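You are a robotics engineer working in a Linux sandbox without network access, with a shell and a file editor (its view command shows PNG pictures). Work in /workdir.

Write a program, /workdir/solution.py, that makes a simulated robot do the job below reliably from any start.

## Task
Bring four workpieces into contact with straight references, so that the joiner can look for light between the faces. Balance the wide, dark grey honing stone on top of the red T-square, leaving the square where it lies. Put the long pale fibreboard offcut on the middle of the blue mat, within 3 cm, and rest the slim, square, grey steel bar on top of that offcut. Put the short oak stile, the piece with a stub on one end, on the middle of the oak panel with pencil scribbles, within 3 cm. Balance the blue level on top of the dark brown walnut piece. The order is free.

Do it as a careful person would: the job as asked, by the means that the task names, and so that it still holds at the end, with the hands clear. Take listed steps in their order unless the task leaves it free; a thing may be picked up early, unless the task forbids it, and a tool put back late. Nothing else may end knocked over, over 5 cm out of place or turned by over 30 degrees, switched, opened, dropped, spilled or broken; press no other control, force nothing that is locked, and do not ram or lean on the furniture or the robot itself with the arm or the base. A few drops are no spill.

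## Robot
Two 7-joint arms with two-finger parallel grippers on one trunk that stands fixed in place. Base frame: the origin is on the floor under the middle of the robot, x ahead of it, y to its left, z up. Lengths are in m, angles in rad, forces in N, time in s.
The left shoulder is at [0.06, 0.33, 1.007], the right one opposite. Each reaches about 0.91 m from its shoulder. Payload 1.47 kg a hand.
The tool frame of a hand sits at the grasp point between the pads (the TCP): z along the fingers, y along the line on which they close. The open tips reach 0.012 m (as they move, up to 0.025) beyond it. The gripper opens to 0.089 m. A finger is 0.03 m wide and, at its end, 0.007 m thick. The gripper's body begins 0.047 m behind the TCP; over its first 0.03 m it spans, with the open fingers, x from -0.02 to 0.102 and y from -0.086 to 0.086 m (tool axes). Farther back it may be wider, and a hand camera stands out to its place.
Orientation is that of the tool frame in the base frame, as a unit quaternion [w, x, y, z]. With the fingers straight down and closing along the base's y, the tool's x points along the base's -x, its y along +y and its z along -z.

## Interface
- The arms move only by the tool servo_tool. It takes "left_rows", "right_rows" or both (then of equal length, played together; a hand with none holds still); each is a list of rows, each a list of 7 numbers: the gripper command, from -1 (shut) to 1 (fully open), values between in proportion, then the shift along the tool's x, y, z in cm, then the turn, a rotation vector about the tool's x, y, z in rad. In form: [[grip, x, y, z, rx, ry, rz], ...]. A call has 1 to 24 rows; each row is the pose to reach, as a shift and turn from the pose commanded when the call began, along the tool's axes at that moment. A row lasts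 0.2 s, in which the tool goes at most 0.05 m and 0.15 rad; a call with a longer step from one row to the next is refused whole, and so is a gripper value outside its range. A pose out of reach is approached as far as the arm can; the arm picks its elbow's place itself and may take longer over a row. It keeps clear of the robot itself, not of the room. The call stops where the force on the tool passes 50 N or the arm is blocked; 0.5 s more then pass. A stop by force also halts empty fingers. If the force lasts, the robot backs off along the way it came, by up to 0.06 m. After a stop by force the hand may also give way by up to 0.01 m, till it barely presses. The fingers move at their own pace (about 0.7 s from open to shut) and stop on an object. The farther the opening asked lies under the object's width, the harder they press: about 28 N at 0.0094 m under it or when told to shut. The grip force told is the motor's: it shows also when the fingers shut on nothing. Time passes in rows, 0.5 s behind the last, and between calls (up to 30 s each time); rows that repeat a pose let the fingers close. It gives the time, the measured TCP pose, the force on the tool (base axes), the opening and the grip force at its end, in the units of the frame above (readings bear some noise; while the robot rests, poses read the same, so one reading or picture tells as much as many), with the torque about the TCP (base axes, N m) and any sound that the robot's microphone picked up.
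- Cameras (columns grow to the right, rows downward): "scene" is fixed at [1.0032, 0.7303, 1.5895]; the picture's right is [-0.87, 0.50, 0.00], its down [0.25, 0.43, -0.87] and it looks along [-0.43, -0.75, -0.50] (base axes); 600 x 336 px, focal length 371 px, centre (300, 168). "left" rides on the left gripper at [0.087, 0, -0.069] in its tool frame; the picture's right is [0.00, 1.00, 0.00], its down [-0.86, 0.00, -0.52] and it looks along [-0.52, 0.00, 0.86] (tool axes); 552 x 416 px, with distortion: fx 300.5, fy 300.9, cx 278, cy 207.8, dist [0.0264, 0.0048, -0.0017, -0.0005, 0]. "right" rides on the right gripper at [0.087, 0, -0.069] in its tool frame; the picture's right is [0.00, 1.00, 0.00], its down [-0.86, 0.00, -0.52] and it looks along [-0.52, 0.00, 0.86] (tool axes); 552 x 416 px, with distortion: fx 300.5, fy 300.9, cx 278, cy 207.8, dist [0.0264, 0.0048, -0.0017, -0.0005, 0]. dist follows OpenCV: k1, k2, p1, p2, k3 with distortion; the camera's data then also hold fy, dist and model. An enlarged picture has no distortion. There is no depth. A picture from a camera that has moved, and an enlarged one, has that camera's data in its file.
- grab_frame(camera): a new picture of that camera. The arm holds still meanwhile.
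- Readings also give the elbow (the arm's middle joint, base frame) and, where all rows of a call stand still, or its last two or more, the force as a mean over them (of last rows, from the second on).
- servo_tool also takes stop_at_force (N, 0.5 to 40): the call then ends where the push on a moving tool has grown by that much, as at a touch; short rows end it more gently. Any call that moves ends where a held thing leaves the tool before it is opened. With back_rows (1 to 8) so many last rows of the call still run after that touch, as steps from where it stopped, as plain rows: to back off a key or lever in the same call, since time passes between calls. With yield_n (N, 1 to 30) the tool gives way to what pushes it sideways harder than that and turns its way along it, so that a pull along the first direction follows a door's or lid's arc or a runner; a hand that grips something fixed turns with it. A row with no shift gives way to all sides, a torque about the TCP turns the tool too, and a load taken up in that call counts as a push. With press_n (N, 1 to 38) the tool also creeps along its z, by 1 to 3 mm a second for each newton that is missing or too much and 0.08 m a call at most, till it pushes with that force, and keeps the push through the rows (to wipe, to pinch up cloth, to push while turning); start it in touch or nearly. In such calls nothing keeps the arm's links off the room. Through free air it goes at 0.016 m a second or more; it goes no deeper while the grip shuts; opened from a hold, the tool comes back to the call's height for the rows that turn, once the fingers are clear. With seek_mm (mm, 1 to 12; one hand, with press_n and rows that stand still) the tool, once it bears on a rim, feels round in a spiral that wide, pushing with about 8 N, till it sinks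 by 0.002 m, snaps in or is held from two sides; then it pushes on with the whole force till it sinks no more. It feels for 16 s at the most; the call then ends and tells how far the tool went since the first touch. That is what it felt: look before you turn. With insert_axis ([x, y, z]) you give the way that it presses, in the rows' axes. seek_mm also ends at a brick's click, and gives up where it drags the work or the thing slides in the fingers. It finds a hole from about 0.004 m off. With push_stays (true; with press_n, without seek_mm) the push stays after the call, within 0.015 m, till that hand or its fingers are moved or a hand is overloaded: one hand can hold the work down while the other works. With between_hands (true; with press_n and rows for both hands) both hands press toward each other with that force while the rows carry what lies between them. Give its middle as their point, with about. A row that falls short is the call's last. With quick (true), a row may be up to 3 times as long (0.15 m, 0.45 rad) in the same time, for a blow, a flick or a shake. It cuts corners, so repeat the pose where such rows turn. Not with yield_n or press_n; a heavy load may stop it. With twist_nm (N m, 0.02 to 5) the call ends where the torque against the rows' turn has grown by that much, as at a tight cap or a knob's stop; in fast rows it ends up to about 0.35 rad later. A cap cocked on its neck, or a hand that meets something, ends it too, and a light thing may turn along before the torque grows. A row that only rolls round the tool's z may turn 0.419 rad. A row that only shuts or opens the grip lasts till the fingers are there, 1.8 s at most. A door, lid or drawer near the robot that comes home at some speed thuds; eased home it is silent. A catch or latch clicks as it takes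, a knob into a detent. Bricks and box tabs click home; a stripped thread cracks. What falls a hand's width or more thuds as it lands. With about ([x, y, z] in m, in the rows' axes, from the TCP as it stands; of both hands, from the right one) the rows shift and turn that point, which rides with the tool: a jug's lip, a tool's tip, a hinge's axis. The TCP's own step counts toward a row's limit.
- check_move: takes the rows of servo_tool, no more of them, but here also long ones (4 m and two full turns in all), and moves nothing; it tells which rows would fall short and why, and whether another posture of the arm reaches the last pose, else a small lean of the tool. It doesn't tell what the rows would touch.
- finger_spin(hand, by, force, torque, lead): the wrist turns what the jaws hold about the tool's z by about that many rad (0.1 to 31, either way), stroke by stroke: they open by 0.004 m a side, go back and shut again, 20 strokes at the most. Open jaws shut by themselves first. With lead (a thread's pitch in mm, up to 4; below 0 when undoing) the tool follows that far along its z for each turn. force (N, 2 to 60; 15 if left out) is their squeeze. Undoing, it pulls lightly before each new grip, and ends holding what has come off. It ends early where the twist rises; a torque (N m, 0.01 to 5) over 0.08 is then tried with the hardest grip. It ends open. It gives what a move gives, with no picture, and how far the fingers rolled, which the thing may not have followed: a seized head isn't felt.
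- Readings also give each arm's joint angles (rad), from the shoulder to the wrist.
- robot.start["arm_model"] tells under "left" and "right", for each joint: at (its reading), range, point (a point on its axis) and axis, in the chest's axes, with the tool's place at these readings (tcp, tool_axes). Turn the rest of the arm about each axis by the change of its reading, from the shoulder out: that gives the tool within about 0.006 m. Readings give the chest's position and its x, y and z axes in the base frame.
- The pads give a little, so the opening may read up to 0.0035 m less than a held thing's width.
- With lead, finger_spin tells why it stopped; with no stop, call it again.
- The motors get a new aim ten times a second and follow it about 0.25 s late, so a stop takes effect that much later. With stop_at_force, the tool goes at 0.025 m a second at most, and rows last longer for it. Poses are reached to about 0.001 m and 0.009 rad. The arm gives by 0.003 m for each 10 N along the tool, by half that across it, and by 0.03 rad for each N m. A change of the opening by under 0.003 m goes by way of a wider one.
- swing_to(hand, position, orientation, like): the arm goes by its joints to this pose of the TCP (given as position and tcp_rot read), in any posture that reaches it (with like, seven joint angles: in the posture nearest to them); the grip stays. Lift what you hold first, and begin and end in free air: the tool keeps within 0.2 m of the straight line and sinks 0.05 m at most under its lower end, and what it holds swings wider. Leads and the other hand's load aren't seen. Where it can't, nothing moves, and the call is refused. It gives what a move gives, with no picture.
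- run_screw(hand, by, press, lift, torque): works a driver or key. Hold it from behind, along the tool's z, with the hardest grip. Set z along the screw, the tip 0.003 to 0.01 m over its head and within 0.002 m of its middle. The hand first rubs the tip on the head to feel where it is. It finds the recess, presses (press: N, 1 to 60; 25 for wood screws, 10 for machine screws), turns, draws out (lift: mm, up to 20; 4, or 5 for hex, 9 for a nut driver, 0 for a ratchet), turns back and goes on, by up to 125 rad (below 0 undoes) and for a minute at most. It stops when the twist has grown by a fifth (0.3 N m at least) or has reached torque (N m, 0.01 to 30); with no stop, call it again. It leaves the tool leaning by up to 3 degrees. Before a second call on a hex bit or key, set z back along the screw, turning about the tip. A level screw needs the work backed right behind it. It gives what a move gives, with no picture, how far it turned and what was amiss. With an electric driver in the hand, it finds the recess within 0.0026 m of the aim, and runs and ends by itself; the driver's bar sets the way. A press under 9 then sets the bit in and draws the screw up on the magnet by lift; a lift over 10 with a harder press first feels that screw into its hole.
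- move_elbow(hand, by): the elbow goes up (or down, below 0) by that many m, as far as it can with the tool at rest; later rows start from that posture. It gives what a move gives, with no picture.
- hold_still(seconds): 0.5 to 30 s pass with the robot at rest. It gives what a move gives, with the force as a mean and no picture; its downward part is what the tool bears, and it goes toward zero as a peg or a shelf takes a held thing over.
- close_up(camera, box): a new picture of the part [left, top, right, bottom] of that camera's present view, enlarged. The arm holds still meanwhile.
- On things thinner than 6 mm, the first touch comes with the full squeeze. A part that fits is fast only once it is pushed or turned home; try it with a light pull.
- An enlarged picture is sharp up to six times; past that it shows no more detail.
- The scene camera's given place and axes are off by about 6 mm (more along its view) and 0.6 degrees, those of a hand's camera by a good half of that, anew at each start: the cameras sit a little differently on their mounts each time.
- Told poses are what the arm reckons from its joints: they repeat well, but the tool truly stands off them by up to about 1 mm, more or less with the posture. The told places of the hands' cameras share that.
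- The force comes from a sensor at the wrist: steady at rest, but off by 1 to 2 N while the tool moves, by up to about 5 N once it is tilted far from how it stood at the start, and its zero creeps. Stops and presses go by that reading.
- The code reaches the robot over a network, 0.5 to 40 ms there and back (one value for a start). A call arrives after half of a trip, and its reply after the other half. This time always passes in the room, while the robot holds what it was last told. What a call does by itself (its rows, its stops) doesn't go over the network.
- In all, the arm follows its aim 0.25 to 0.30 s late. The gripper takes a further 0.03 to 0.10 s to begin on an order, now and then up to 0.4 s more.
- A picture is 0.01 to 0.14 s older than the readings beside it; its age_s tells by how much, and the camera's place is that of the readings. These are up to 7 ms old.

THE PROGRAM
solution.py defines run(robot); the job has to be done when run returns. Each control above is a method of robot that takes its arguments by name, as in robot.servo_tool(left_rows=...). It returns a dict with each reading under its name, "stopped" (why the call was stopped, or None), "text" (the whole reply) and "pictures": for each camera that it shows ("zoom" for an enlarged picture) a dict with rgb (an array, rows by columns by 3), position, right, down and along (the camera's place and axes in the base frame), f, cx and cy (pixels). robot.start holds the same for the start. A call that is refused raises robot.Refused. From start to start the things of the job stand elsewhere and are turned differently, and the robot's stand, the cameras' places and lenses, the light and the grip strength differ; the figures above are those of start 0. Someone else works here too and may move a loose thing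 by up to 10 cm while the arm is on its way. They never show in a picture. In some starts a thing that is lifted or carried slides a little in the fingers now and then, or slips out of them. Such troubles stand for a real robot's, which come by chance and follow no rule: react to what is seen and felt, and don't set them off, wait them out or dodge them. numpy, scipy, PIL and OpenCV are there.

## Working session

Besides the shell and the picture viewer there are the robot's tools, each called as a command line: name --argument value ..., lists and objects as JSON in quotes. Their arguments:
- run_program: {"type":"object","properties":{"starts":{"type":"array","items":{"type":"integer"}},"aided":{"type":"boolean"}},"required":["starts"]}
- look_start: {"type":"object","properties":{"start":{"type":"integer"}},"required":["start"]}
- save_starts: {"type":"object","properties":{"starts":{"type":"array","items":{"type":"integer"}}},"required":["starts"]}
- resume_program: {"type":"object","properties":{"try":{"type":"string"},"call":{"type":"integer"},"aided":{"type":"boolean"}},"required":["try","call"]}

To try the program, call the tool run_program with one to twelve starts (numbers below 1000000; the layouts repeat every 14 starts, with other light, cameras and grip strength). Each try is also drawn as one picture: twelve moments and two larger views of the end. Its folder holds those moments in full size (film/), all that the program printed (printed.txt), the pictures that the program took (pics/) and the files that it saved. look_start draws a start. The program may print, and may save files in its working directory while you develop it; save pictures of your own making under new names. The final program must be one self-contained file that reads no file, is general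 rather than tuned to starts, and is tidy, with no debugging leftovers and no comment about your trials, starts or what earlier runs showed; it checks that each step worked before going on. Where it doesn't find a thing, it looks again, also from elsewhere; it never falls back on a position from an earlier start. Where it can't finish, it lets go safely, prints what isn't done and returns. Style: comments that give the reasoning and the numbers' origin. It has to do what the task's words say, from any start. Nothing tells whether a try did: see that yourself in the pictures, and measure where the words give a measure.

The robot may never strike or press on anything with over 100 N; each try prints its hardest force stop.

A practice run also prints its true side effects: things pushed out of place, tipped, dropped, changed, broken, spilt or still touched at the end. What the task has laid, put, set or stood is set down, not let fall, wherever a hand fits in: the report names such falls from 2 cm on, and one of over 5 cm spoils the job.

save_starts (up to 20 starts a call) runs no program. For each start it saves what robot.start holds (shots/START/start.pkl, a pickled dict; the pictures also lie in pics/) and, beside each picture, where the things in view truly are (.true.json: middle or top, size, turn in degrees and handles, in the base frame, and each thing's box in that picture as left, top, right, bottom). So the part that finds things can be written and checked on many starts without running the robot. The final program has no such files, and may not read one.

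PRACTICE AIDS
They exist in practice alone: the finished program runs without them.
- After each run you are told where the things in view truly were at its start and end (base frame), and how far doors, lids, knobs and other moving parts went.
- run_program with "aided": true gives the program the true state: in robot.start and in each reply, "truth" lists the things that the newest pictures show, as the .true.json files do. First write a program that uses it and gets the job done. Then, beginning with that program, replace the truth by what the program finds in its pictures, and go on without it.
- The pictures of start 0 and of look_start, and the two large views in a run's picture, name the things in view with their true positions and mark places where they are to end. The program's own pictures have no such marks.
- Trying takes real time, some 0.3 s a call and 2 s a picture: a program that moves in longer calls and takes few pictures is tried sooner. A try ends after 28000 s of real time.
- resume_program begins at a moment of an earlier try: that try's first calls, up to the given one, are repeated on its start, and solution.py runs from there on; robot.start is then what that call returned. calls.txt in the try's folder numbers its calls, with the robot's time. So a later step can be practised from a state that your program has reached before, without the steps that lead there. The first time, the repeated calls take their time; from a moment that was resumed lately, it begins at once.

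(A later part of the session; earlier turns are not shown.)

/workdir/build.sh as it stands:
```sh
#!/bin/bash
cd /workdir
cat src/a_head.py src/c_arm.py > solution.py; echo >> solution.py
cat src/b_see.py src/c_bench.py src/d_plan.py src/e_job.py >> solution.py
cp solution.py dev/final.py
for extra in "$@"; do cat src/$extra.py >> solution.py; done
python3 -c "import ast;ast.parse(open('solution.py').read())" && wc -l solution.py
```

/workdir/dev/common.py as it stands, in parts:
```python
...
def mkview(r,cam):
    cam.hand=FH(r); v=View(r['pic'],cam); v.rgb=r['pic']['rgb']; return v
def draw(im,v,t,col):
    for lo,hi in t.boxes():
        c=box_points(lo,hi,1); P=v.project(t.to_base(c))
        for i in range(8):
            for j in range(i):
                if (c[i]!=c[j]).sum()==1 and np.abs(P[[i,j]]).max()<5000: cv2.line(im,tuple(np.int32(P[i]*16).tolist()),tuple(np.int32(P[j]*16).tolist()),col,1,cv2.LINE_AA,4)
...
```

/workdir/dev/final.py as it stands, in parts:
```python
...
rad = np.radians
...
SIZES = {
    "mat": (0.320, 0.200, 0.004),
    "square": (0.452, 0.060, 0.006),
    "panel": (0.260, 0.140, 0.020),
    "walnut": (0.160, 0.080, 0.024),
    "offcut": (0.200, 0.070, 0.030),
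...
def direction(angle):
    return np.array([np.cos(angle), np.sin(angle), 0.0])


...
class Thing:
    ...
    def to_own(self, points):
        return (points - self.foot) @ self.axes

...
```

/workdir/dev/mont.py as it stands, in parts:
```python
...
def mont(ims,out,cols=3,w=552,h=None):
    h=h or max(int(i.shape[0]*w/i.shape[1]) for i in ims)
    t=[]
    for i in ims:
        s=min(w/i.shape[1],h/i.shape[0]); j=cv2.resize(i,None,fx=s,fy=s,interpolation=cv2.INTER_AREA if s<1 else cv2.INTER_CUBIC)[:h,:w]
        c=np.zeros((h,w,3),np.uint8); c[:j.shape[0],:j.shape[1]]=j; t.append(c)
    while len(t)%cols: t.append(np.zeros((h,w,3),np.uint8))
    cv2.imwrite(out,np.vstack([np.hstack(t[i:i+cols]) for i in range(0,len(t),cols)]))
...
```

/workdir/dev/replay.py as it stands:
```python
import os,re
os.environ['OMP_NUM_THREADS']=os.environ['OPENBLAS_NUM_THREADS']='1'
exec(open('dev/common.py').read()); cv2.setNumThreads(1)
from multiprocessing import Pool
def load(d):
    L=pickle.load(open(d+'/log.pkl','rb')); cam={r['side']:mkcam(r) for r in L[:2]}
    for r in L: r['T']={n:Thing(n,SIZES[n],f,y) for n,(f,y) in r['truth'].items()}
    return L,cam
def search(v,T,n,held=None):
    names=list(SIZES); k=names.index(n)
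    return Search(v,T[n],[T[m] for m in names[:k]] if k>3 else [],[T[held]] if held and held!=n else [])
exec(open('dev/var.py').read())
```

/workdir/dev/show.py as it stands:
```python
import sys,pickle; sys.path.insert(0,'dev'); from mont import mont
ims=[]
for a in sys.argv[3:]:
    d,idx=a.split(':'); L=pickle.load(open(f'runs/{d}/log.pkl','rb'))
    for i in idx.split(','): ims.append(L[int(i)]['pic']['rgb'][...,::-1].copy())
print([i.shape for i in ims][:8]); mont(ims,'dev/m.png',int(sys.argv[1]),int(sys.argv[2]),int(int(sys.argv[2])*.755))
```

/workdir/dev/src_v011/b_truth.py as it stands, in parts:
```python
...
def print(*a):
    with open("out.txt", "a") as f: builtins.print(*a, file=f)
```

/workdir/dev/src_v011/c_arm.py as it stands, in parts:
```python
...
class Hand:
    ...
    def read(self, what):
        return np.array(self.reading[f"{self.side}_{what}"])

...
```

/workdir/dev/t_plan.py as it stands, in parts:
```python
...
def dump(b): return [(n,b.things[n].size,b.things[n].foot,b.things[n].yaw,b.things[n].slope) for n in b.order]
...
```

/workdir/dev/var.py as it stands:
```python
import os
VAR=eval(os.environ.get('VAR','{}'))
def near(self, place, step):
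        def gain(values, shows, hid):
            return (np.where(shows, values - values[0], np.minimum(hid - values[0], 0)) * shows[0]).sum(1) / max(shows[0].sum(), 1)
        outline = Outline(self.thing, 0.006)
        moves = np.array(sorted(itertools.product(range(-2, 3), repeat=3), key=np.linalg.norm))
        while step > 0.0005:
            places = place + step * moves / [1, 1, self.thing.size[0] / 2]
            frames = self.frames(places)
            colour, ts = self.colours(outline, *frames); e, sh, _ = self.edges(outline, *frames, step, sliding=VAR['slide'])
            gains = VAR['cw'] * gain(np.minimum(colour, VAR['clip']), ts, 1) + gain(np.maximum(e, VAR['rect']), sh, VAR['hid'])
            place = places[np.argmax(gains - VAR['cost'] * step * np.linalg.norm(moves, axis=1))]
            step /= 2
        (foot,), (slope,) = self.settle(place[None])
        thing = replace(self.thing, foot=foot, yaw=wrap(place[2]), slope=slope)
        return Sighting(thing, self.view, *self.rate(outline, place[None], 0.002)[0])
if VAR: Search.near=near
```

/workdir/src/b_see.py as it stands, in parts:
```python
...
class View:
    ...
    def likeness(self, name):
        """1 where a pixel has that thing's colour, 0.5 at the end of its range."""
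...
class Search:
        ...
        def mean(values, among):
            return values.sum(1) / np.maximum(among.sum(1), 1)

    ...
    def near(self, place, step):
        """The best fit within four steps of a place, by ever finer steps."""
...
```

run_program --starts '[18212,19613,140005,280007,420008,560011,700003,840005,980012,350013,490002,630006]'

```text
start 18212: the program ran to its end; ended at 178 s after 110 calls; force stops 0; side effects: none; picture: runs/015_start18212/film.png
truly, at the start (base frame, m): honing stone middle [0.507, -0.157, 1.05], turned 54.0 degrees; long t-square middle [0.695, -0.29, 1.044], turned -90.0 degrees; fibreboard offcut middle [0.512, 0.114, 1.055], turned -90.0 degrees; top side of the mat top [0.74, 0.15, 1.044], turned -90.0 degrees; steel parallel block middle [0.565, -0.27, 1.051], turned -90.0 degrees; tenoned oak stile middle [0.522, -0.37, 1.055], turned -90.0 degrees; pencilled oak panel middle [0.948, -0.373, 1.05], turned -32.0 degrees; pocket level middle [0.58, -0.47, 1.051], turned -90.0 degrees; walnut sample block middle [0.536, -0.594, 1.052], turned 164.0 degrees
truly, at the end (base frame, m): honing stone middle [0.726, -0.293, 1.056], turned 120.0 degrees; long t-square middle [0.695, -0.29, 1.044], turned -90.0 degrees; fibreboard offcut middle [0.74, 0.154, 1.059], turned 30.0 degrees; top side of the mat top [0.74, 0.15, 1.044], turned -90.0 degrees; steel parallel block middle [0.737, 0.155, 1.085], turned -61.0 degrees; tenoned oak stile middle [0.949, -0.373, 1.075], turned -92.0 degrees; pencilled oak panel middle [0.948, -0.373, 1.05], turned -32.0 degrees; pocket level middle [0.535, -0.594, 1.075], turned -16.0 degrees; walnut sample block middle [0.536, -0.594, 1.052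], turned 164.0 degrees; pale pencil middle [0.517, 0.41, 1.043], turned -75.0 degrees
truly, parts that move: blue tool case lid turns from 0 (shut) to 105 (open) degrees: -0 at the start, -0 to -0 on the way, -0 at the end
All pieces lie on their references.

start 19613: the program ran to its end; ended at 208 s after 130 calls; force stops 0; side effects: none; picture: runs/015_start19613/film.png
truly, at the start (base frame, m): honing stone middle [0.514, -0.038, 1.05], turned -106.0 degrees; long t-square middle [0.695, -0.19, 1.044], turned -90.0 degrees; fibreboard offcut middle [0.602, 0.183, 1.055], turned -90.0 degrees; top side of the mat top [0.74, 0.25, 1.044], turned -90.0 degrees; steel parallel block middle [0.565, -0.17, 1.051], turned -90.0 degrees; tenoned oak stile middle [0.522, -0.27, 1.055], turned -90.0 degrees; pencilled oak panel middle [0.946, -0.201, 1.05], turned 160.0 degrees; pocket level middle [0.58, -0.37, 1.051], turned -90.0 degrees; walnut sample block middle [0.52, -0.512, 1.052], turned -148.0 degrees
truly, at the end (base frame, m): honing stone middle [0.728, -0.188, 1.056], turned -60.0 degrees; long t-square middle [0.695, -0.19, 1.044], turned -90.0 degrees; fibreboard offcut middle [0.737, 0.248, 1.059], turned -31.0 degrees; top side of the mat top [0.74, 0.25, 1.044], turned -90.0 degrees; steel parallel block middle [0.737, 0.248, 1.085], turned -121.0 degrees; tenoned oak stile middle [0.951, -0.197, 1.075], turned -82.0 degrees; pencilled oak panel middle [0.946, -0.201, 1.05], turned 160.0 degrees; pocket level middle [0.52, -0.512, 1.075], turned -148.0 degrees; walnut sample block middle [0.52, -0.512, 1.052], turned -148.0 degrees
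Setback with the stile: the stile is not where it was seen
All pieces lie on their references.

start 140005: the program ran to its end; ended at 215 s after 130 calls; force stops 0; side effects: none; picture: runs/015_start140005/film.png
truly, at the start (base frame, m): honing stone middle [0.552, 0.119, 1.05], turned -1.0 degrees; long t-square middle [0.745, -0.04, 1.044], turned -90.0 degrees; fibreboard offcut middle [0.598, 0.468, 1.055], turned -90.0 degrees; top side of the mat top [0.79, 0.4, 1.044], turned -90.0 degrees; steel parallel block middle [0.615, -0.02, 1.051], turned -90.0 degrees; tenoned oak stile middle [0.572, -0.12, 1.055], turned -90.0 degrees; pencilled oak panel middle [0.986, -0.098, 1.05], turned -45.0 degrees; pocket level middle [0.63, -0.22, 1.051], turned -90.0 degrees; walnut sample block middle [0.702, -0.356, 1.052], turned -96.0 degrees
truly, at the end (base frame, m): honing stone middle [0.781, -0.04, 1.056], turned -60.0 degrees; long t-square middle [0.745, -0.04, 1.044], turned -90.0 degrees; fibreboard offcut middle [0.788, 0.402, 1.059], turned -149.0 degrees; top side of the mat top [0.79, 0.4, 1.044], turned -90.0 degrees; steel parallel block middle [0.787, 0.405, 1.085], turned -59.0 degrees; tenoned oak stile middle [0.992, -0.097, 1.075], turned -77.0 degrees; pencilled oak panel middle [0.986, -0.098, 1.05], turned -45.0 degrees; pocket level middle [0.701, -0.356, 1.075], turned -97.0 degrees; walnut sample block middle [0.702, -0.356, 1.052], turned -96.0 degrees
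Setback with the offcut: the offcut is not where it was seen
All pieces lie on their references.

start 280007: the program ran to its end; ended at 200 s after 118 calls; force stops 0; side effects: none; picture: runs/015_start280007/film.png
truly, at the start (base frame, m): honing stone middle [0.536, 0.51, 1.05], turned -85.0 degrees; long t-square middle [0.695, 0.21, 1.044], turned -90.0 degrees; fibreboard offcut middle [0.526, 0.661, 1.055], turned -90.0 degrees; top side of the mat top [0.74, 0.65, 1.044], turned -90.0 degrees; steel parallel block middle [0.565, 0.23, 1.051], turned -90.0 degrees; tenoned oak stile middle [0.523, 0.13, 1.055], turned -90.0 degrees; pencilled oak panel middle [0.893, 0.337, 1.05], turned -91.0 degrees; pocket level middle [0.58, 0.03, 1.051], turned -90.0 degrees; walnut sample block middle [0.508, -0.133, 1.052], turned 45.0 degrees
truly, at the end (base frame, m): honing stone middle [0.731, 0.219, 1.056], turned -135.0 degrees; long t-square middle [0.695, 0.21, 1.044], turned -90.0 degrees; fibreboard offcut middle [0.74, 0.654, 1.059], turned -135.0 degrees; top side of the mat top [0.74, 0.65, 1.044], turned -90.0 degrees; steel parallel block middle [0.742, 0.657, 1.085], turned -45.0 degrees; tenoned oak stile middle [0.901, 0.346, 1.075], turned -89.0 degrees; pencilled oak panel middle [0.893, 0.337, 1.05], turned -91.0 degrees; pocket level middle [0.508, -0.134, 1.075], turned -136.0 degrees; walnut sample block middle [0.508, -0.133, 1.052], turned 45.0 degrees
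Setback with the level: the level is not where it was seen
All pieces lie on their references.

start 420008: the program ran to its end; ended at 187 s after 109 calls; force stops 0; side effects: none; picture: runs/015_start420008/film.png
truly, at the start (base frame, m): honing stone middle [0.498, 0.34, 1.05], turned -122.0 degrees; long t-square middle [0.695, 0.21, 1.044], turned -90.0 degrees; fibreboard offcut middle [0.474, 0.605, 1.055], turned -90.0 degrees; top side of the mat top [0.74, 0.65, 1.044], turned -90.0 degrees; steel parallel block middle [0.565, 0.23, 1.051], turned -90.0 degrees; tenoned oak stile middle [0.523, 0.13, 1.055], turned -90.0 degrees; pencilled oak panel middle [0.885, 0.093, 1.05], turned 99.0 degrees; pocket level middle [0.58, 0.03, 1.051], turned -90.0 degrees; walnut sample block middle [0.507, -0.087, 1.052], turned 153.0 degrees
truly, at the end (base frame, m): honing stone middle [0.73, 0.211, 1.056], turned -150.0 degrees; long t-square middle [0.695, 0.21, 1.044], turned -90.0 degrees; fibreboard offcut middle [0.743, 0.654, 1.059], turned -135.0 degrees; top side of the mat top [0.74, 0.65, 1.044], turned -90.0 degrees; steel parallel block middle [0.744, 0.655, 1.085], turned -46.0 degrees; tenoned oak stile middle [0.893, 0.088, 1.075], turned -96.0 degrees; pencilled oak panel middle [0.885, 0.093, 1.05], turned 99.0 degrees; pocket level middle [0.507, -0.089, 1.075], turned -27.0 degrees; walnut sample block middle [0.507, -0.087, 1.052], turned 153.0 degrees
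truly, parts that move: blue tool case lid turns from 0 (shut) to 105 (open) degrees: -0 at the start, -0 to -0 on the way, -0 at the end
All pieces lie on their references.

start 560011: the program ran to its end; ended at 185 s after 110 calls; force stops 0; side effects: none; picture: runs/015_start560011/film.png
truly, at the start (base frame, m): honing stone middle [0.519, 0.114, 1.05], turned 164.0 degrees; long t-square middle [0.695, -0.09, 1.044], turned -90.0 degrees; fibreboard offcut middle [0.591, 0.297, 1.055], turned -90.0 degrees; top side of the mat top [0.74, 0.35, 1.044], turned -90.0 degrees; steel parallel block middle [0.565, -0.07, 1.051], turned -90.0 degrees; tenoned oak stile middle [0.523, -0.17, 1.055], turned -90.0 degrees; pencilled oak panel middle [0.938, -0.308, 1.05], turned -161.0 degrees; pocket level middle [0.58, -0.27, 1.051], turned -90.0 degrees; walnut sample block middle [0.631, -0.43, 1.052], turned 68.0 degrees
truly, at the end (base frame, m): honing stone middle [0.724, -0.091, 1.056], turned 150.0 degrees; long t-square middle [0.695, -0.09, 1.044], turned -90.0 degrees; fibreboard offcut middle [0.74, 0.348, 1.059], turned -30.0 degrees; top side of the mat top [0.74, 0.35, 1.044], turned -90.0 degrees; steel parallel block middle [0.739, 0.35, 1.085], turned -119.0 degrees; tenoned oak stile middle [0.938, -0.308, 1.075], turned -88.0 degrees; pencilled oak panel middle [0.938, -0.308, 1.05], turned -161.0 degrees; pocket level middle [0.629, -0.43, 1.075], turned -111.0 degrees; walnut sample block middle [0.631, -0.43, 1.052], turned 68.0 degrees
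All pieces lie on their references.

start 700003: the program ran to its end; ended at 257 s after 147 calls; force stops 0; side effects: none; picture: runs/015_start700003/film.png
truly, at the start (base frame, m): honing stone middle [0.512, -0.104, 1.05], turned 8.0 degrees; long t-square middle [0.695, -0.39, 1.044], turned -90.0 degrees; fibreboard offcut middle [0.587, 0.184, 1.055], turned -90.0 degrees; top side of the mat top [0.74, 0.05, 1.044], turned -90.0 degrees; steel parallel block middle [0.565, -0.37, 1.051], turned -90.0 degrees; tenoned oak stile middle [0.523, -0.47, 1.055], turned -90.0 degrees; pencilled oak panel middle [0.949, -0.341, 1.05], turned 149.0 degrees; pocket level middle [0.58, -0.57, 1.051], turned -90.0 degrees; walnut sample block middle [0.506, -0.718, 1.052], turned -21.0 degrees; pale pencil middle [0.517, 0.31, 1.043], turned -75.0 degrees
truly, at the end (base frame, m): honing stone middle [0.726, -0.391, 1.056], turned -44.0 degrees; long t-square middle [0.695, -0.39, 1.044], turned -90.0 degrees; fibreboard offcut middle [0.737, 0.034, 1.059], turned -120.0 degrees; top side of the mat top [0.74, 0.05, 1.044], turned -90.0 degrees; steel parallel block middle [0.735, 0.031, 1.085], turned -30.0 degrees; tenoned oak stile middle [0.946, -0.34, 1.075], turned -90.0 degrees; pencilled oak panel middle [0.949, -0.341, 1.05], turned 149.0 degrees; pocket level middle [0.509, -0.717, 1.075], turned 159.0 degrees; walnut sample block middle [0.506, -0.718, 1.052], turned -21.0 degrees; pale pencil middle [0.517, 0.31, 1.043], turned -75.0 degrees
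Not done: the bar: it does not lie flat on the offcut

start 840005: the program ran to its end; ended at 225 s after 134 calls; force stops 0; side effects: none; picture: runs/015_start840005/film.png
truly, at the start (base frame, m): honing stone middle [0.552, 0.119, 1.05], turned -1.0 degrees; long t-square middle [0.745, -0.04, 1.044], turned -90.0 degrees; fibreboard offcut middle [0.598, 0.468, 1.055], turned -90.0 degrees; top side of the mat top [0.79, 0.4, 1.044], turned -90.0 degrees; steel parallel block middle [0.615, -0.02, 1.051], turned -90.0 degrees; tenoned oak stile middle [0.572, -0.12, 1.055], turned -90.0 degrees; pencilled oak panel middle [0.986, -0.098, 1.05], turned -45.0 degrees; pocket level middle [0.63, -0.22, 1.051], turned -90.0 degrees; walnut sample block middle [0.702, -0.356, 1.052], turned -96.0 degrees
truly, at the end (base frame, m): honing stone middle [0.776, -0.043, 1.056], turned -46.0 degrees; long t-square middle [0.745, -0.04, 1.044], turned -90.0 degrees; fibreboard offcut middle [0.788, 0.399, 1.059], turned -150.0 degrees; top side of the mat top [0.79, 0.4, 1.044], turned -90.0 degrees; steel parallel block middle [0.788, 0.399, 1.085], turned -59.0 degrees; tenoned oak stile middle [0.99, -0.1, 1.075], turned -76.0 degrees; pencilled oak panel middle [0.986, -0.098, 1.05], turned -45.0 degrees; pocket level middle [0.701, -0.356, 1.075], turned -95.0 degrees; walnut sample block middle [0.702, -0.356, 1.052], turned -96.0 degrees
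Setback with the offcut: stopped in row 9 (left hand): the held thing left the tool; the commanded pose is now the measured one
All pieces lie on their references.

start 980012: the program ran to its end; ended at 183 s after 109 calls; force stops 0; side effects: none; picture: runs/015_start980012/film.png
truly, at the start (base frame, m): honing stone middle [0.507, -0.157, 1.05], turned 54.0 degrees; long t-square middle [0.695, -0.29, 1.044], turned -90.0 degrees; fibreboard offcut middle [0.512, 0.114, 1.055], turned -90.0 degrees; top side of the mat top [0.74, 0.15, 1.044], turned -90.0 degrees; steel parallel block middle [0.565, -0.27, 1.051], turned -90.0 degrees; tenoned oak stile middle [0.523, -0.37, 1.055], turned -90.0 degrees; pencilled oak panel middle [0.948, -0.373, 1.05], turned -32.0 degrees; pocket level middle [0.58, -0.47, 1.051], turned -90.0 degrees; walnut sample block middle [0.536, -0.594, 1.052], turned 164.0 degrees
truly, at the end (base frame, m): honing stone middle [0.729, -0.294, 1.056], turned 120.0 degrees; long t-square middle [0.695, -0.29, 1.044], turned -90.0 degrees; fibreboard offcut middle [0.74, 0.147, 1.059], turned 30.0 degrees; top side of the mat top [0.74, 0.15, 1.044], turned -90.0 degrees; steel parallel block middle [0.741, 0.147, 1.085], turned -61.0 degrees; tenoned oak stile middle [0.955, -0.374, 1.075], turned -93.0 degrees; pencilled oak panel middle [0.948, -0.373, 1.05], turned -32.0 degrees; pocket level middle [0.535, -0.596, 1.075], turned -17.0 degrees; walnut sample block middle [0.536, -0.594, 1.052], turned 164.0 degrees; pale pencil middle [0.517, 0.41, 1.043], turned -75.0 degrees
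All pieces lie on their references.

start 350013: the program ran to its end; ended at 191 s after 111 calls; force stops 0; side effects: none; picture: runs/015_start350013/film.png
truly, at the start (base frame, m): honing stone middle [0.514, -0.038, 1.05], turned -106.0 degrees; long t-square middle [0.695, -0.19, 1.044], turned -90.0 degrees; fibreboard offcut middle [0.602, 0.183, 1.055], turned -90.0 degrees; top side of the mat top [0.74, 0.25, 1.044], turned -90.0 degrees; steel parallel block middle [0.565, -0.17, 1.051], turned -90.0 degrees; tenoned oak stile middle [0.523, -0.27, 1.055], turned -90.0 degrees; pencilled oak panel middle [0.946, -0.201, 1.05], turned 160.0 degrees; pocket level middle [0.58, -0.37, 1.051], turned -90.0 degrees; walnut sample block middle [0.52, -0.512, 1.052], turned -148.0 degrees; non-slip mat middle [0.74, 0.25, 1.042], turned -90.0 degrees
truly, at the end (base frame, m): honing stone middle [0.726, -0.191, 1.056], turned -59.0 degrees; long t-square middle [0.695, -0.19, 1.044], turned -90.0 degrees; fibreboard offcut middle [0.738, 0.25, 1.059], turned -31.0 degrees; top side of the mat top [0.74, 0.25, 1.044], turned -90.0 degrees; steel parallel block middle [0.737, 0.25, 1.085], turned -121.0 degrees; tenoned oak stile middle [0.952, -0.2, 1.075], turned -82.0 degrees; pencilled oak panel middle [0.946, -0.201, 1.05], turned 160.0 degrees; pocket level middle [0.52, -0.513, 1.075], turned -148.0 degrees; walnut sample block middle [0.52, -0.512, 1.052], turned -148.0 degrees
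All pieces lie on their references.

start 490002: the program ran to its end; ended at 186 s after 109 calls; force stops 0; side effects: none; picture: runs/015_start490002/film.png
truly, at the start (base frame, m): honing stone middle [0.54, -0.05, 1.05], turned 20.0 degrees; long t-square middle [0.695, -0.19, 1.044], turned -90.0 degrees; fibreboard offcut middle [0.536, 0.147, 1.055], turned -90.0 degrees; top side of the mat top [0.74, 0.25, 1.044], turned -90.0 degrees; steel parallel block middle [0.565, -0.17, 1.051], turned -90.0 degrees; tenoned oak stile middle [0.522, -0.27, 1.055], turned -90.0 degrees; pencilled oak panel middle [0.933, -0.224, 1.05], turned 56.0 degrees; pocket level middle [0.58, -0.37, 1.051], turned -90.0 degrees; walnut sample block middle [0.716, -0.538, 1.052], turned -105.0 degrees
truly, at the end (base frame, m): honing stone middle [0.725, -0.193, 1.056], turned -45.0 degrees; long t-square middle [0.695, -0.19, 1.044], turned -90.0 degrees; fibreboard offcut middle [0.737, 0.249, 1.059], turned -30.0 degrees; steel parallel block middle [0.736, 0.25, 1.085], turned -120.0 degrees; tenoned oak stile middle [0.936, -0.225, 1.075], turned -83.0 degrees; pencilled oak panel middle [0.933, -0.224, 1.05], turned 56.0 degrees; pocket level middle [0.716, -0.539, 1.075], turned -104.0 degrees; walnut sample block middle [0.716, -0.538, 1.052], turned -105.0 degrees
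All pieces lie on their references.

start 630006: the program ran to its end; ended at 185 s after 111 calls; force stops 0; side effects: none; picture: runs/015_start630006/film.png
truly, at the start (base frame, m): honing stone middle [0.521, 0.227, 1.05], turned 106.0 degrees; long t-square middle [0.695, 0.11, 1.044], turned -90.0 degrees; fibreboard offcut middle [0.547, 0.412, 1.055], turned -90.0 degrees; top side of the mat top [0.74, 0.55, 1.044], turned -90.0 degrees; steel parallel block middle [0.565, 0.13, 1.051], turned -90.0 degrees; tenoned oak stile middle [0.523, 0.03, 1.055], turned -90.0 degrees; pencilled oak panel middle [0.94, 0.271, 1.05], turned 93.0 degrees; pocket level middle [0.58, -0.07, 1.051], turned -90.0 degrees; walnut sample block middle [0.678, -0.225, 1.052], turned -83.0 degrees; pale pencil middle [0.518, 0.81, 1.043], turned -75.0 degrees
truly, at the end (base frame, m): honing stone middle [0.73, 0.112, 1.056], turned 45.0 degrees; long t-square middle [0.695, 0.11, 1.044], turned -90.0 degrees; fibreboard offcut middle [0.74, 0.551, 1.059], turned -136.0 degrees; top side of the mat top [0.74, 0.55, 1.044], turned -90.0 degrees; steel parallel block middle [0.74, 0.552, 1.085], turned -46.0 degrees; tenoned oak stile middle [0.946, 0.27, 1.075], turned -94.0 degrees; pencilled oak panel middle [0.94, 0.271, 1.05], turned 93.0 degrees; pocket level middle [0.678, -0.225, 1.075], turned -83.0 degrees; walnut sample block middle [0.678, -0.225, 1.052], turned -83.0 degrees
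All pieces lie on their references.
```

```bash
cd /workdir && cp solution.py dev/v015.py && python3 - <<'E'
s=open('src/c_arm.py').read().rstrip('\n'); open('src/c_arm.py','w').write(s+'\n')
E
./build.sh; cmp solution.py dev/v015.py; ./build.sh z_dev
```

```text
1186 solution.py
1248 solution.py
```

run_program --starts '[700003]' --aided true

```text
start 700003: the program ran to its end; ended at 318 s after 183 calls; force stops 0; side effects: none; picture: runs/016_start700003/film.png
truly, at the start (base frame, m): honing stone middle [0.512, -0.104, 1.05], turned 8.0 degrees; long t-square middle [0.695, -0.39, 1.044], turned -90.0 degrees; fibreboard offcut middle [0.587, 0.184, 1.055], turned -90.0 degrees; top side of the mat top [0.74, 0.05, 1.044], turned -90.0 degrees; steel parallel block middle [0.565, -0.37, 1.051], turned -90.0 degrees; tenoned oak stile middle [0.523, -0.47, 1.055], turned -90.0 degrees; pencilled oak panel middle [0.949, -0.341, 1.05], turned 149.0 degrees; pocket level middle [0.58, -0.57, 1.051], turned -90.0 degrees; walnut sample block middle [0.506, -0.718, 1.052], turned -21.0 degrees; pale pencil middle [0.517, 0.31, 1.043], turned -75.0 degrees
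truly, at the end (base frame, m): honing stone middle [0.729, -0.386, 1.056], turned -45.0 degrees; long t-square middle [0.695, -0.39, 1.044], turned -90.0 degrees; fibreboard offcut middle [0.737, 0.035, 1.059], turned -120.0 degrees; top side of the mat top [0.74, 0.05, 1.044], turned -90.0 degrees; steel parallel block middle [0.736, 0.032, 1.085], turned -29.0 degrees; tenoned oak stile middle [0.947, -0.341, 1.075], turned -91.0 degrees; pencilled oak panel middle [0.949, -0.341, 1.05], turned 149.0 degrees; pocket level middle [0.512, -0.708, 1.075], turned 159.0 degrees; walnut sample block middle [0.506, -0.718, 1.052], turned -21.0 degrees; pale pencil middle [0.517, 0.31, 1.043], turned -75.0 degrees
Not done: the bar: it does not lie flat on the offcut
```

```bash
cd /workdir && cp dev/v015.py solution.py; awk '/PLAN call.* offcut/{f=1} f' runs/016_start700003/out.txt | grep -E "PLAN|PRINT|(find|sight) (mat|offcut|bar)" | sed 's/slope 0.00 //' | cut -c1-140 | head -36
```

```text
PLAN call 72 offcut -> mat right lean 50 back 0.000 raised 0.000 open 0.089 pick 90 place 60 [0. 0. 0.]
  sight offcut v23 r [0.588 0.19  1.571] sc 0.48 col 0.83 edge 0.48 seen 1.00 w 0.070 err [-6.  1.  0.] 0.0 off [2. 1. 0.] 0.0
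  sight offcut v24 r [0.588 0.183 1.571] sc 0.31 col 0.93 edge 0.49 seen 0.58 w 0.070 err [1. 1. 0.] 0.0 off [-7. -0.  0.] 0.0
  sight mat v25 r [0.74  0.04  1.507] sc 0.18 col 0.78 edge 0.56 seen 0.40 w 0.200 err [10. -0.  0.] -3.7 off [-14.  -2.   0.] -4.0
  find mat v26 l [0.746 0.06  1.577] sc 0.64 col 0.62 edge 0.82 seen 0.96 w 0.200 err [-10.   6.   0.] 0.3
  find bar v27 r [ 0.566 -0.369  0.   ] sc 0.78 col 0.88 edge 0.75 seen 1.00 w 0.024 err [1. 1. 0.] 0.0
  find offcut v26 l [0.738 0.042 1.062] sc 0.74 col 0.84 edge 0.74 seen 1.00 w 0.070 err [-7. -3.  0.] 0.8
PLAN call 92 bar -> offcut right lean 50 back 0.000 raised 0.000 open 0.056 pick 0 place 61 [0. 0. 0.]
  sight bar v29 r [ 0.567 -0.37   0.   ] sc 0.78 col 0.83 edge 0.78 seen 1.00 w 0.024 err [2. 0. 0.] 0.0 off [ 1. -1.  0.] 0.0
  sight bar v30 r [ 0.562 -0.37   0.01 ] sc 0.45 col 0.76 edge 0.86 seen 0.55 w 0.024 err [-3.  0.  0.] 0.6 off [-5.  0.  0.] 0.6
  sight offcut v31 r [0.736 0.035 1.049] sc 0.21 col 0.97 edge 0.87 seen 0.26 w 0.070 err [ 0. -1.  0.] 0.1 off [-7. -2.  0.] -0.7
  find mat v32 l [0.746 0.06  1.571] sc 0.63 col 0.60 edge 0.82 seen 0.95 w 0.200 err [-10.   6.   0.] 0.0
  find offcut v33 r [0.729 0.027 1.042] sc 0.64 col 0.88 edge 0.73 seen 0.95 w 0.070 err [11. -3.  0.] -0.3
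  find bar v33 r [0.729 0.027 1.073] sc 0.73 col 0.98 edge 0.65 seen 1.00 w 0.024 err [-11.   2.   0.] 0.5
NOPLAN offcut
NOPLAN offcut
NOPLAN offcut
PLAN call 111 bar -> None right lean 40 back 0.000 raised 0.000 open 0.056 pick 61 place 90 [0.54 0.12 1.04]
  sight bar v35 r [0.735 0.035 1.073] sc 0.79 col 0.83 edge 0.79 seen 1.00 w 0.024 err [-2. -0.  0.] 0.5 off [10. -2.  0.] 0.0
  sight bar v36 r [0.735 0.033 1.073] sc 0.55 col 0.88 edge 0.84 seen 0.62 w 0.024 err [-3. -0.  0.] 0.5 off [-2. -0.  0.] 0.0
  find mat v38 r [0.738 0.042 1.571] sc 0.62 col 0.52 edge 0.83 seen 0.97 w 0.200 err [ 8. -2.  0.] -0.0
  find offcut v38 r [0.73  0.029 1.042] sc 0.76 col 0.88 edge 0.73 seen 1.00 w 0.070 err [ 9. -3.  0.] -0.3
  find bar v38 r [0.537 0.113 1.584] sc 0.61 col 0.99 edge 0.73 seen 0.75 w 0.024 err [-9.  4.  0.] 0.8
PLAN call 128 bar -> offcut right lean 50 back 0.000 raised 0.000 open 0.056 pick 91 place 60 [0. 0. 0.]
  sight bar v40 r [0.54  0.126 1.567] sc 0.67 col 0.75 edge 0.72 seen 1.00 w 0.024 err [4. 1. 0.] -0.2 off [12. -3.  0.] -1.0
  sight bar v41 r [0.541 0.12  1.567] sc 0.47 col 0.84 edge 0.84 seen 0.55 w 0.024 err [-2.  0.  0.] -0.2 off [-5. -1.  0.] 0.0
  sight offcut v42 r [0.736 0.034 1.054] sc 0.30 col 0.88 edge 0.85 seen 0.40 w 0.070 err [ 1. -0.  0.] 0.4 off [ 7. -3.  0.] 0.7
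  find mat v43 l [0.744 0.053 1.571] sc 0.62 col 0.57 edge 0.82 seen 0.96 w 0.200 err [-3.  4.  0.] -0.0
  find offcut v44 r [0.731 0.028 1.048] sc 0.63 col 0.86 edge 0.73 seen 0.95 w 0.070 err [ 9. -2.  0.] 0.0
  find bar v44 r [0.729 0.025 1.042] sc 0.77 col 0.99 edge 0.68 seen 1.00 w 0.024 err [-8.  2.  0.] -0.3
NOPLAN offcut
NOPLAN offcut
NOPLAN offcut
PLAN call 148 bar -> None right lean 40 back 0.000 raised 0.000 open 0.056 pick 60 place 90 [0.54 0.12 1.04]
  sight bar v46 r [0.733 0.029 1.059] sc 0.77 col 0.83 edge 0.78 seen 1.00 w 0.024 err [-3.  1.  0.] 0.7 off [ 5. -1.  0.] 1.0
  sight bar v47 r [0.734 0.03  1.049] sc 0.56 col 0.87 edge 0.84 seen 0.64 w 0.024 err [-2.  0.  0.] 0.1 off [ 1. -0.  0.] -0.6
```

```bash
cd /workdir && awk '/PLAN call 148/{f=1} f' runs/016_start700003/out.txt | grep -E "PLAN|PRINT|find (mat|offcut|bar)" | cut -c1-140 | uniq | tail -9; python3 dev/show.py 3 420 016_start700003:25,32,33
```

```text
  find offcut v48 l [0.738 0.042 1.068] sc 0.74 col 0.83 edge 0.74 seen 1.00 slope 0.00 w 0.070 err [-7. -3.  0.] 1.2
  find bar v48 l [0.544 0.128 1.571] sc 0.72 col 0.85 edge 0.71 seen 1.00 slope 0.00 w 0.024 err [ 5. -3.  0.] 0.0
PLAN call 165 bar -> offcut right lean 50 back 0.000 raised 0.000 open 0.056 pick 90 place 61 [0. 0. 0.]
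  find mat v54 l [0.746 0.06  1.577] sc 0.63 col 0.58 edge 0.82 seen 0.95 slope 0.00 w 0.200 err [-10.   6.   0.] 0.4
  find offcut v54 l [0.739 0.042 1.052] sc 0.48 col 0.84 edge 0.69 seen 0.80 slope 0.00 w 0.070 err [-7. -2.  0.] 0.3
  find bar v54 l [0.767 0.021 1.049] sc 0.74 col 0.96 edge 0.66 seen 1.00 slope 0.00 w 0.024 err [  5. -32. -30.] -0.9
NOPLAN bar
NOPLAN offcut
PRINT Not done: the bar: it does not lie flat on the offcut
[(416, 552, 3), (416, 552, 3), (416, 552, 3)]
```

View /workdir/dev/m.png

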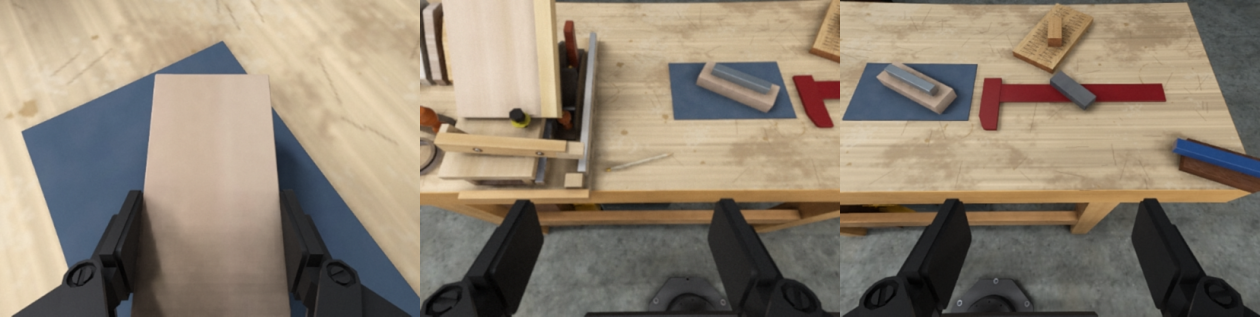

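```bash
cd /workdir && cp -r src dev/src_v015 && cat > dev/t_sight2.py <<'E'
exec(open('dev/replay.py').read())
def one(d):
    L,cam=load(d); out=[]
    for l in open(d+'/out.txt'):
        m=re.match(r'PLAN call \d+ (\w+) -> (\w+)',l)
        if m: name,base=m[1],m[2]
        m=re.match(r'  sight (\w+) v(\d+) \w+ \[(.*?)\].* off \[(.*?)\] (\S+)',l)
        if m and m[1]==base and abs(L[int(m[2])]['width']-SIZES[name][1])<0.004:
            r=L[int(m[2])]; p=np.array(m[3].split(),float); off=np.array(m[4].split(),float)/1000; yaw=p[2]-rad(float(m[5]))
            p0=np.r_[p[:2]-(off[0]*direction(yaw)+off[1]*direction(yaw+np.pi/2))[:2],yaw]
            s=search(mkview(r,cam[r['side']]),r['T'],base,name); t=r['T'][base]
            e=lambda xy: t.to_own(np.r_[xy[:2],t.foot[2]])[:2]*[base!='square',1]
            out.append((d[5:],base,e(p0),[(e(f.thing.foot),f.score,f.colour,f.edge,f.seen) for f in (s.near(p0,st) for st in (0.01,0.005,0.0025))]))
    return out
R=sum(Pool().map(one,glob.glob('runs/009*')+glob.glob('runs/01[0236]*')),[]); pickle.dump(R,open('dev/s2.pkl','wb'))
V={'survey':None,'0.01':lambda F:F[0],'0.005':lambda F:F[1],'0.0025':lambda F:F[2],'edge01':lambda F:max(F[:2],key=lambda f:f[3]),'edge02':lambda F:max(F[::2],key=lambda f:f[3]),'ce02':lambda F:max(F[::-2],key=lambda f:f[3]+.6*f[2]),'ce012':lambda F:max(F[::-1],key=lambda f:f[3]+.6*f[2]),'score':lambda F:max(F,key=lambda f:f[1])}
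for k,v in V.items():
    s=k.ljust(7)
    for b in list(SIZES)[:5]:
        E=[]
        for d,base,e0,F in R:
            if base!=b: continue
            f=v and v(F); E.append(1000*np.linalg.norm(e0+min(f[4]/.4,1)*(f[0]-e0) if f and f[2]+f[3]>.95 else e0))
        s+=' %s %.1f/%.0f'%(b,np.mean(E),max(E))
    print(s)
E
python3 dev/t_sight2.py
```

```text
survey  mat 10.1/171 square 4.5/14 panel 6.9/18 walnut 4.1/13 offcut 5.1/9
0.01    mat 8.5/171 square 2.2/6 panel 4.5/9 walnut 3.3/17 offcut 2.7/12
0.005   mat 8.5/171 square 2.2/6 panel 4.5/9 walnut 3.3/17 offcut 2.1/5
0.0025  mat 8.6/171 square 2.4/14 panel 4.9/16 walnut 2.8/7 offcut 2.2/5
edge01  mat 8.5/171 square 2.2/6 panel 4.5/9 walnut 3.3/17 offcut 2.2/5
edge02  mat 8.4/171 square 2.0/6 panel 4.5/9 walnut 2.9/7 offcut 2.2/5
ce02    mat 8.5/171 square 2.2/6 panel 4.5/9 walnut 2.9/7 offcut 2.2/5
ce012   mat 8.5/171 square 2.2/6 panel 4.5/9 walnut 2.9/7 offcut 2.2/5
score   mat 8.3/171 square 2.2/6 panel 4.5/9 walnut 2.9/7 offcut 2.2/5
```

```bash
cd /workdir && python3 - <<'E'
import pickle,numpy as np
R=pickle.load(open('dev/s2.pkl','rb'))
for d,b,e0,F in R:
    if b=='mat' and max(np.linalg.norm(f[0]) for f in F)>0.0085: print(d,np.round(1000*e0),[(np.round(1000*f[0]).tolist(),*np.round(f[1:],2).tolist()) for f in F[::2]])
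E
cat > dev/t_x.py <<'E'
exec(open('dev/replay.py').read())
L,cam=load('runs/016_start700003'); r=L[25]; v=mkview(r,cam['right']); s=search(v,r['T'],'mat','offcut'); t=r['T']['mat']
f=s.near(t.place,0.005); print(f.thing.place,f.score,f.edge,{k:c.sideways for k,c in cam.items()}); im=v.rgb[...,::-1].copy(); draw(im,v,t,(0,255,0)); draw(im,v,f.thing,(0,0,255))
g=np.uint8(np.dstack([v.likeness('mat')*200+55*s.clear]*3)); mont([im,g],'dev/m.png',2,460,347)
E
python3 dev/t_x.py
```

```text
012_start39 [   2. -171.] [([24.0, -155.0], -0.02, 0.53, 0.02, 0.15), ([4.0, -166.0], -0.02, 0.46, 0.09, 0.15)]
010_start44 [-5.  4.] [([6.0, 4.0], 0.16, 1.0, 0.84, 0.12), ([-11.0, 3.0], 0.12, 0.92, 0.8, 0.09)]
012_start41 [  3. -11.] [([-6.0, -2.0], 0.18, 0.98, 0.7, 0.19), ([10.0, -3.0], 0.16, 0.97, 0.69, 0.17)]
012_start38 [-1.  3.] [([-11.0, 3.0], 0.12, 0.98, 0.92, 0.08), ([-0.0, 3.0], 0.15, 0.99, 0.83, 0.11)]
010_start43 [-1.  9.] [([-30.0, 3.0], 0.11, 0.98, 0.51, 0.15), ([0.0, 3.0], 0.15, 0.98, 0.84, 0.11)]
012_start44 [-5.  3.] [([5.0, 4.0], 0.13, 0.99, 0.82, 0.1), ([-8.0, 4.0], 0.12, 0.99, 0.86, 0.09)]
012_start43 [-2.  9.] [([-23.0, 4.0], 0.12, 0.97, 0.88, 0.09), ([0.0, 4.0], 0.13, 0.96, 0.82, 0.1)]
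[ 0.74  0.04 -1.58] 0.2342998337677295 0.6649389175685056 {'left': np.float64(0.0017757938435939804), 'right': np.float64(0.0005006699001664171)}
```

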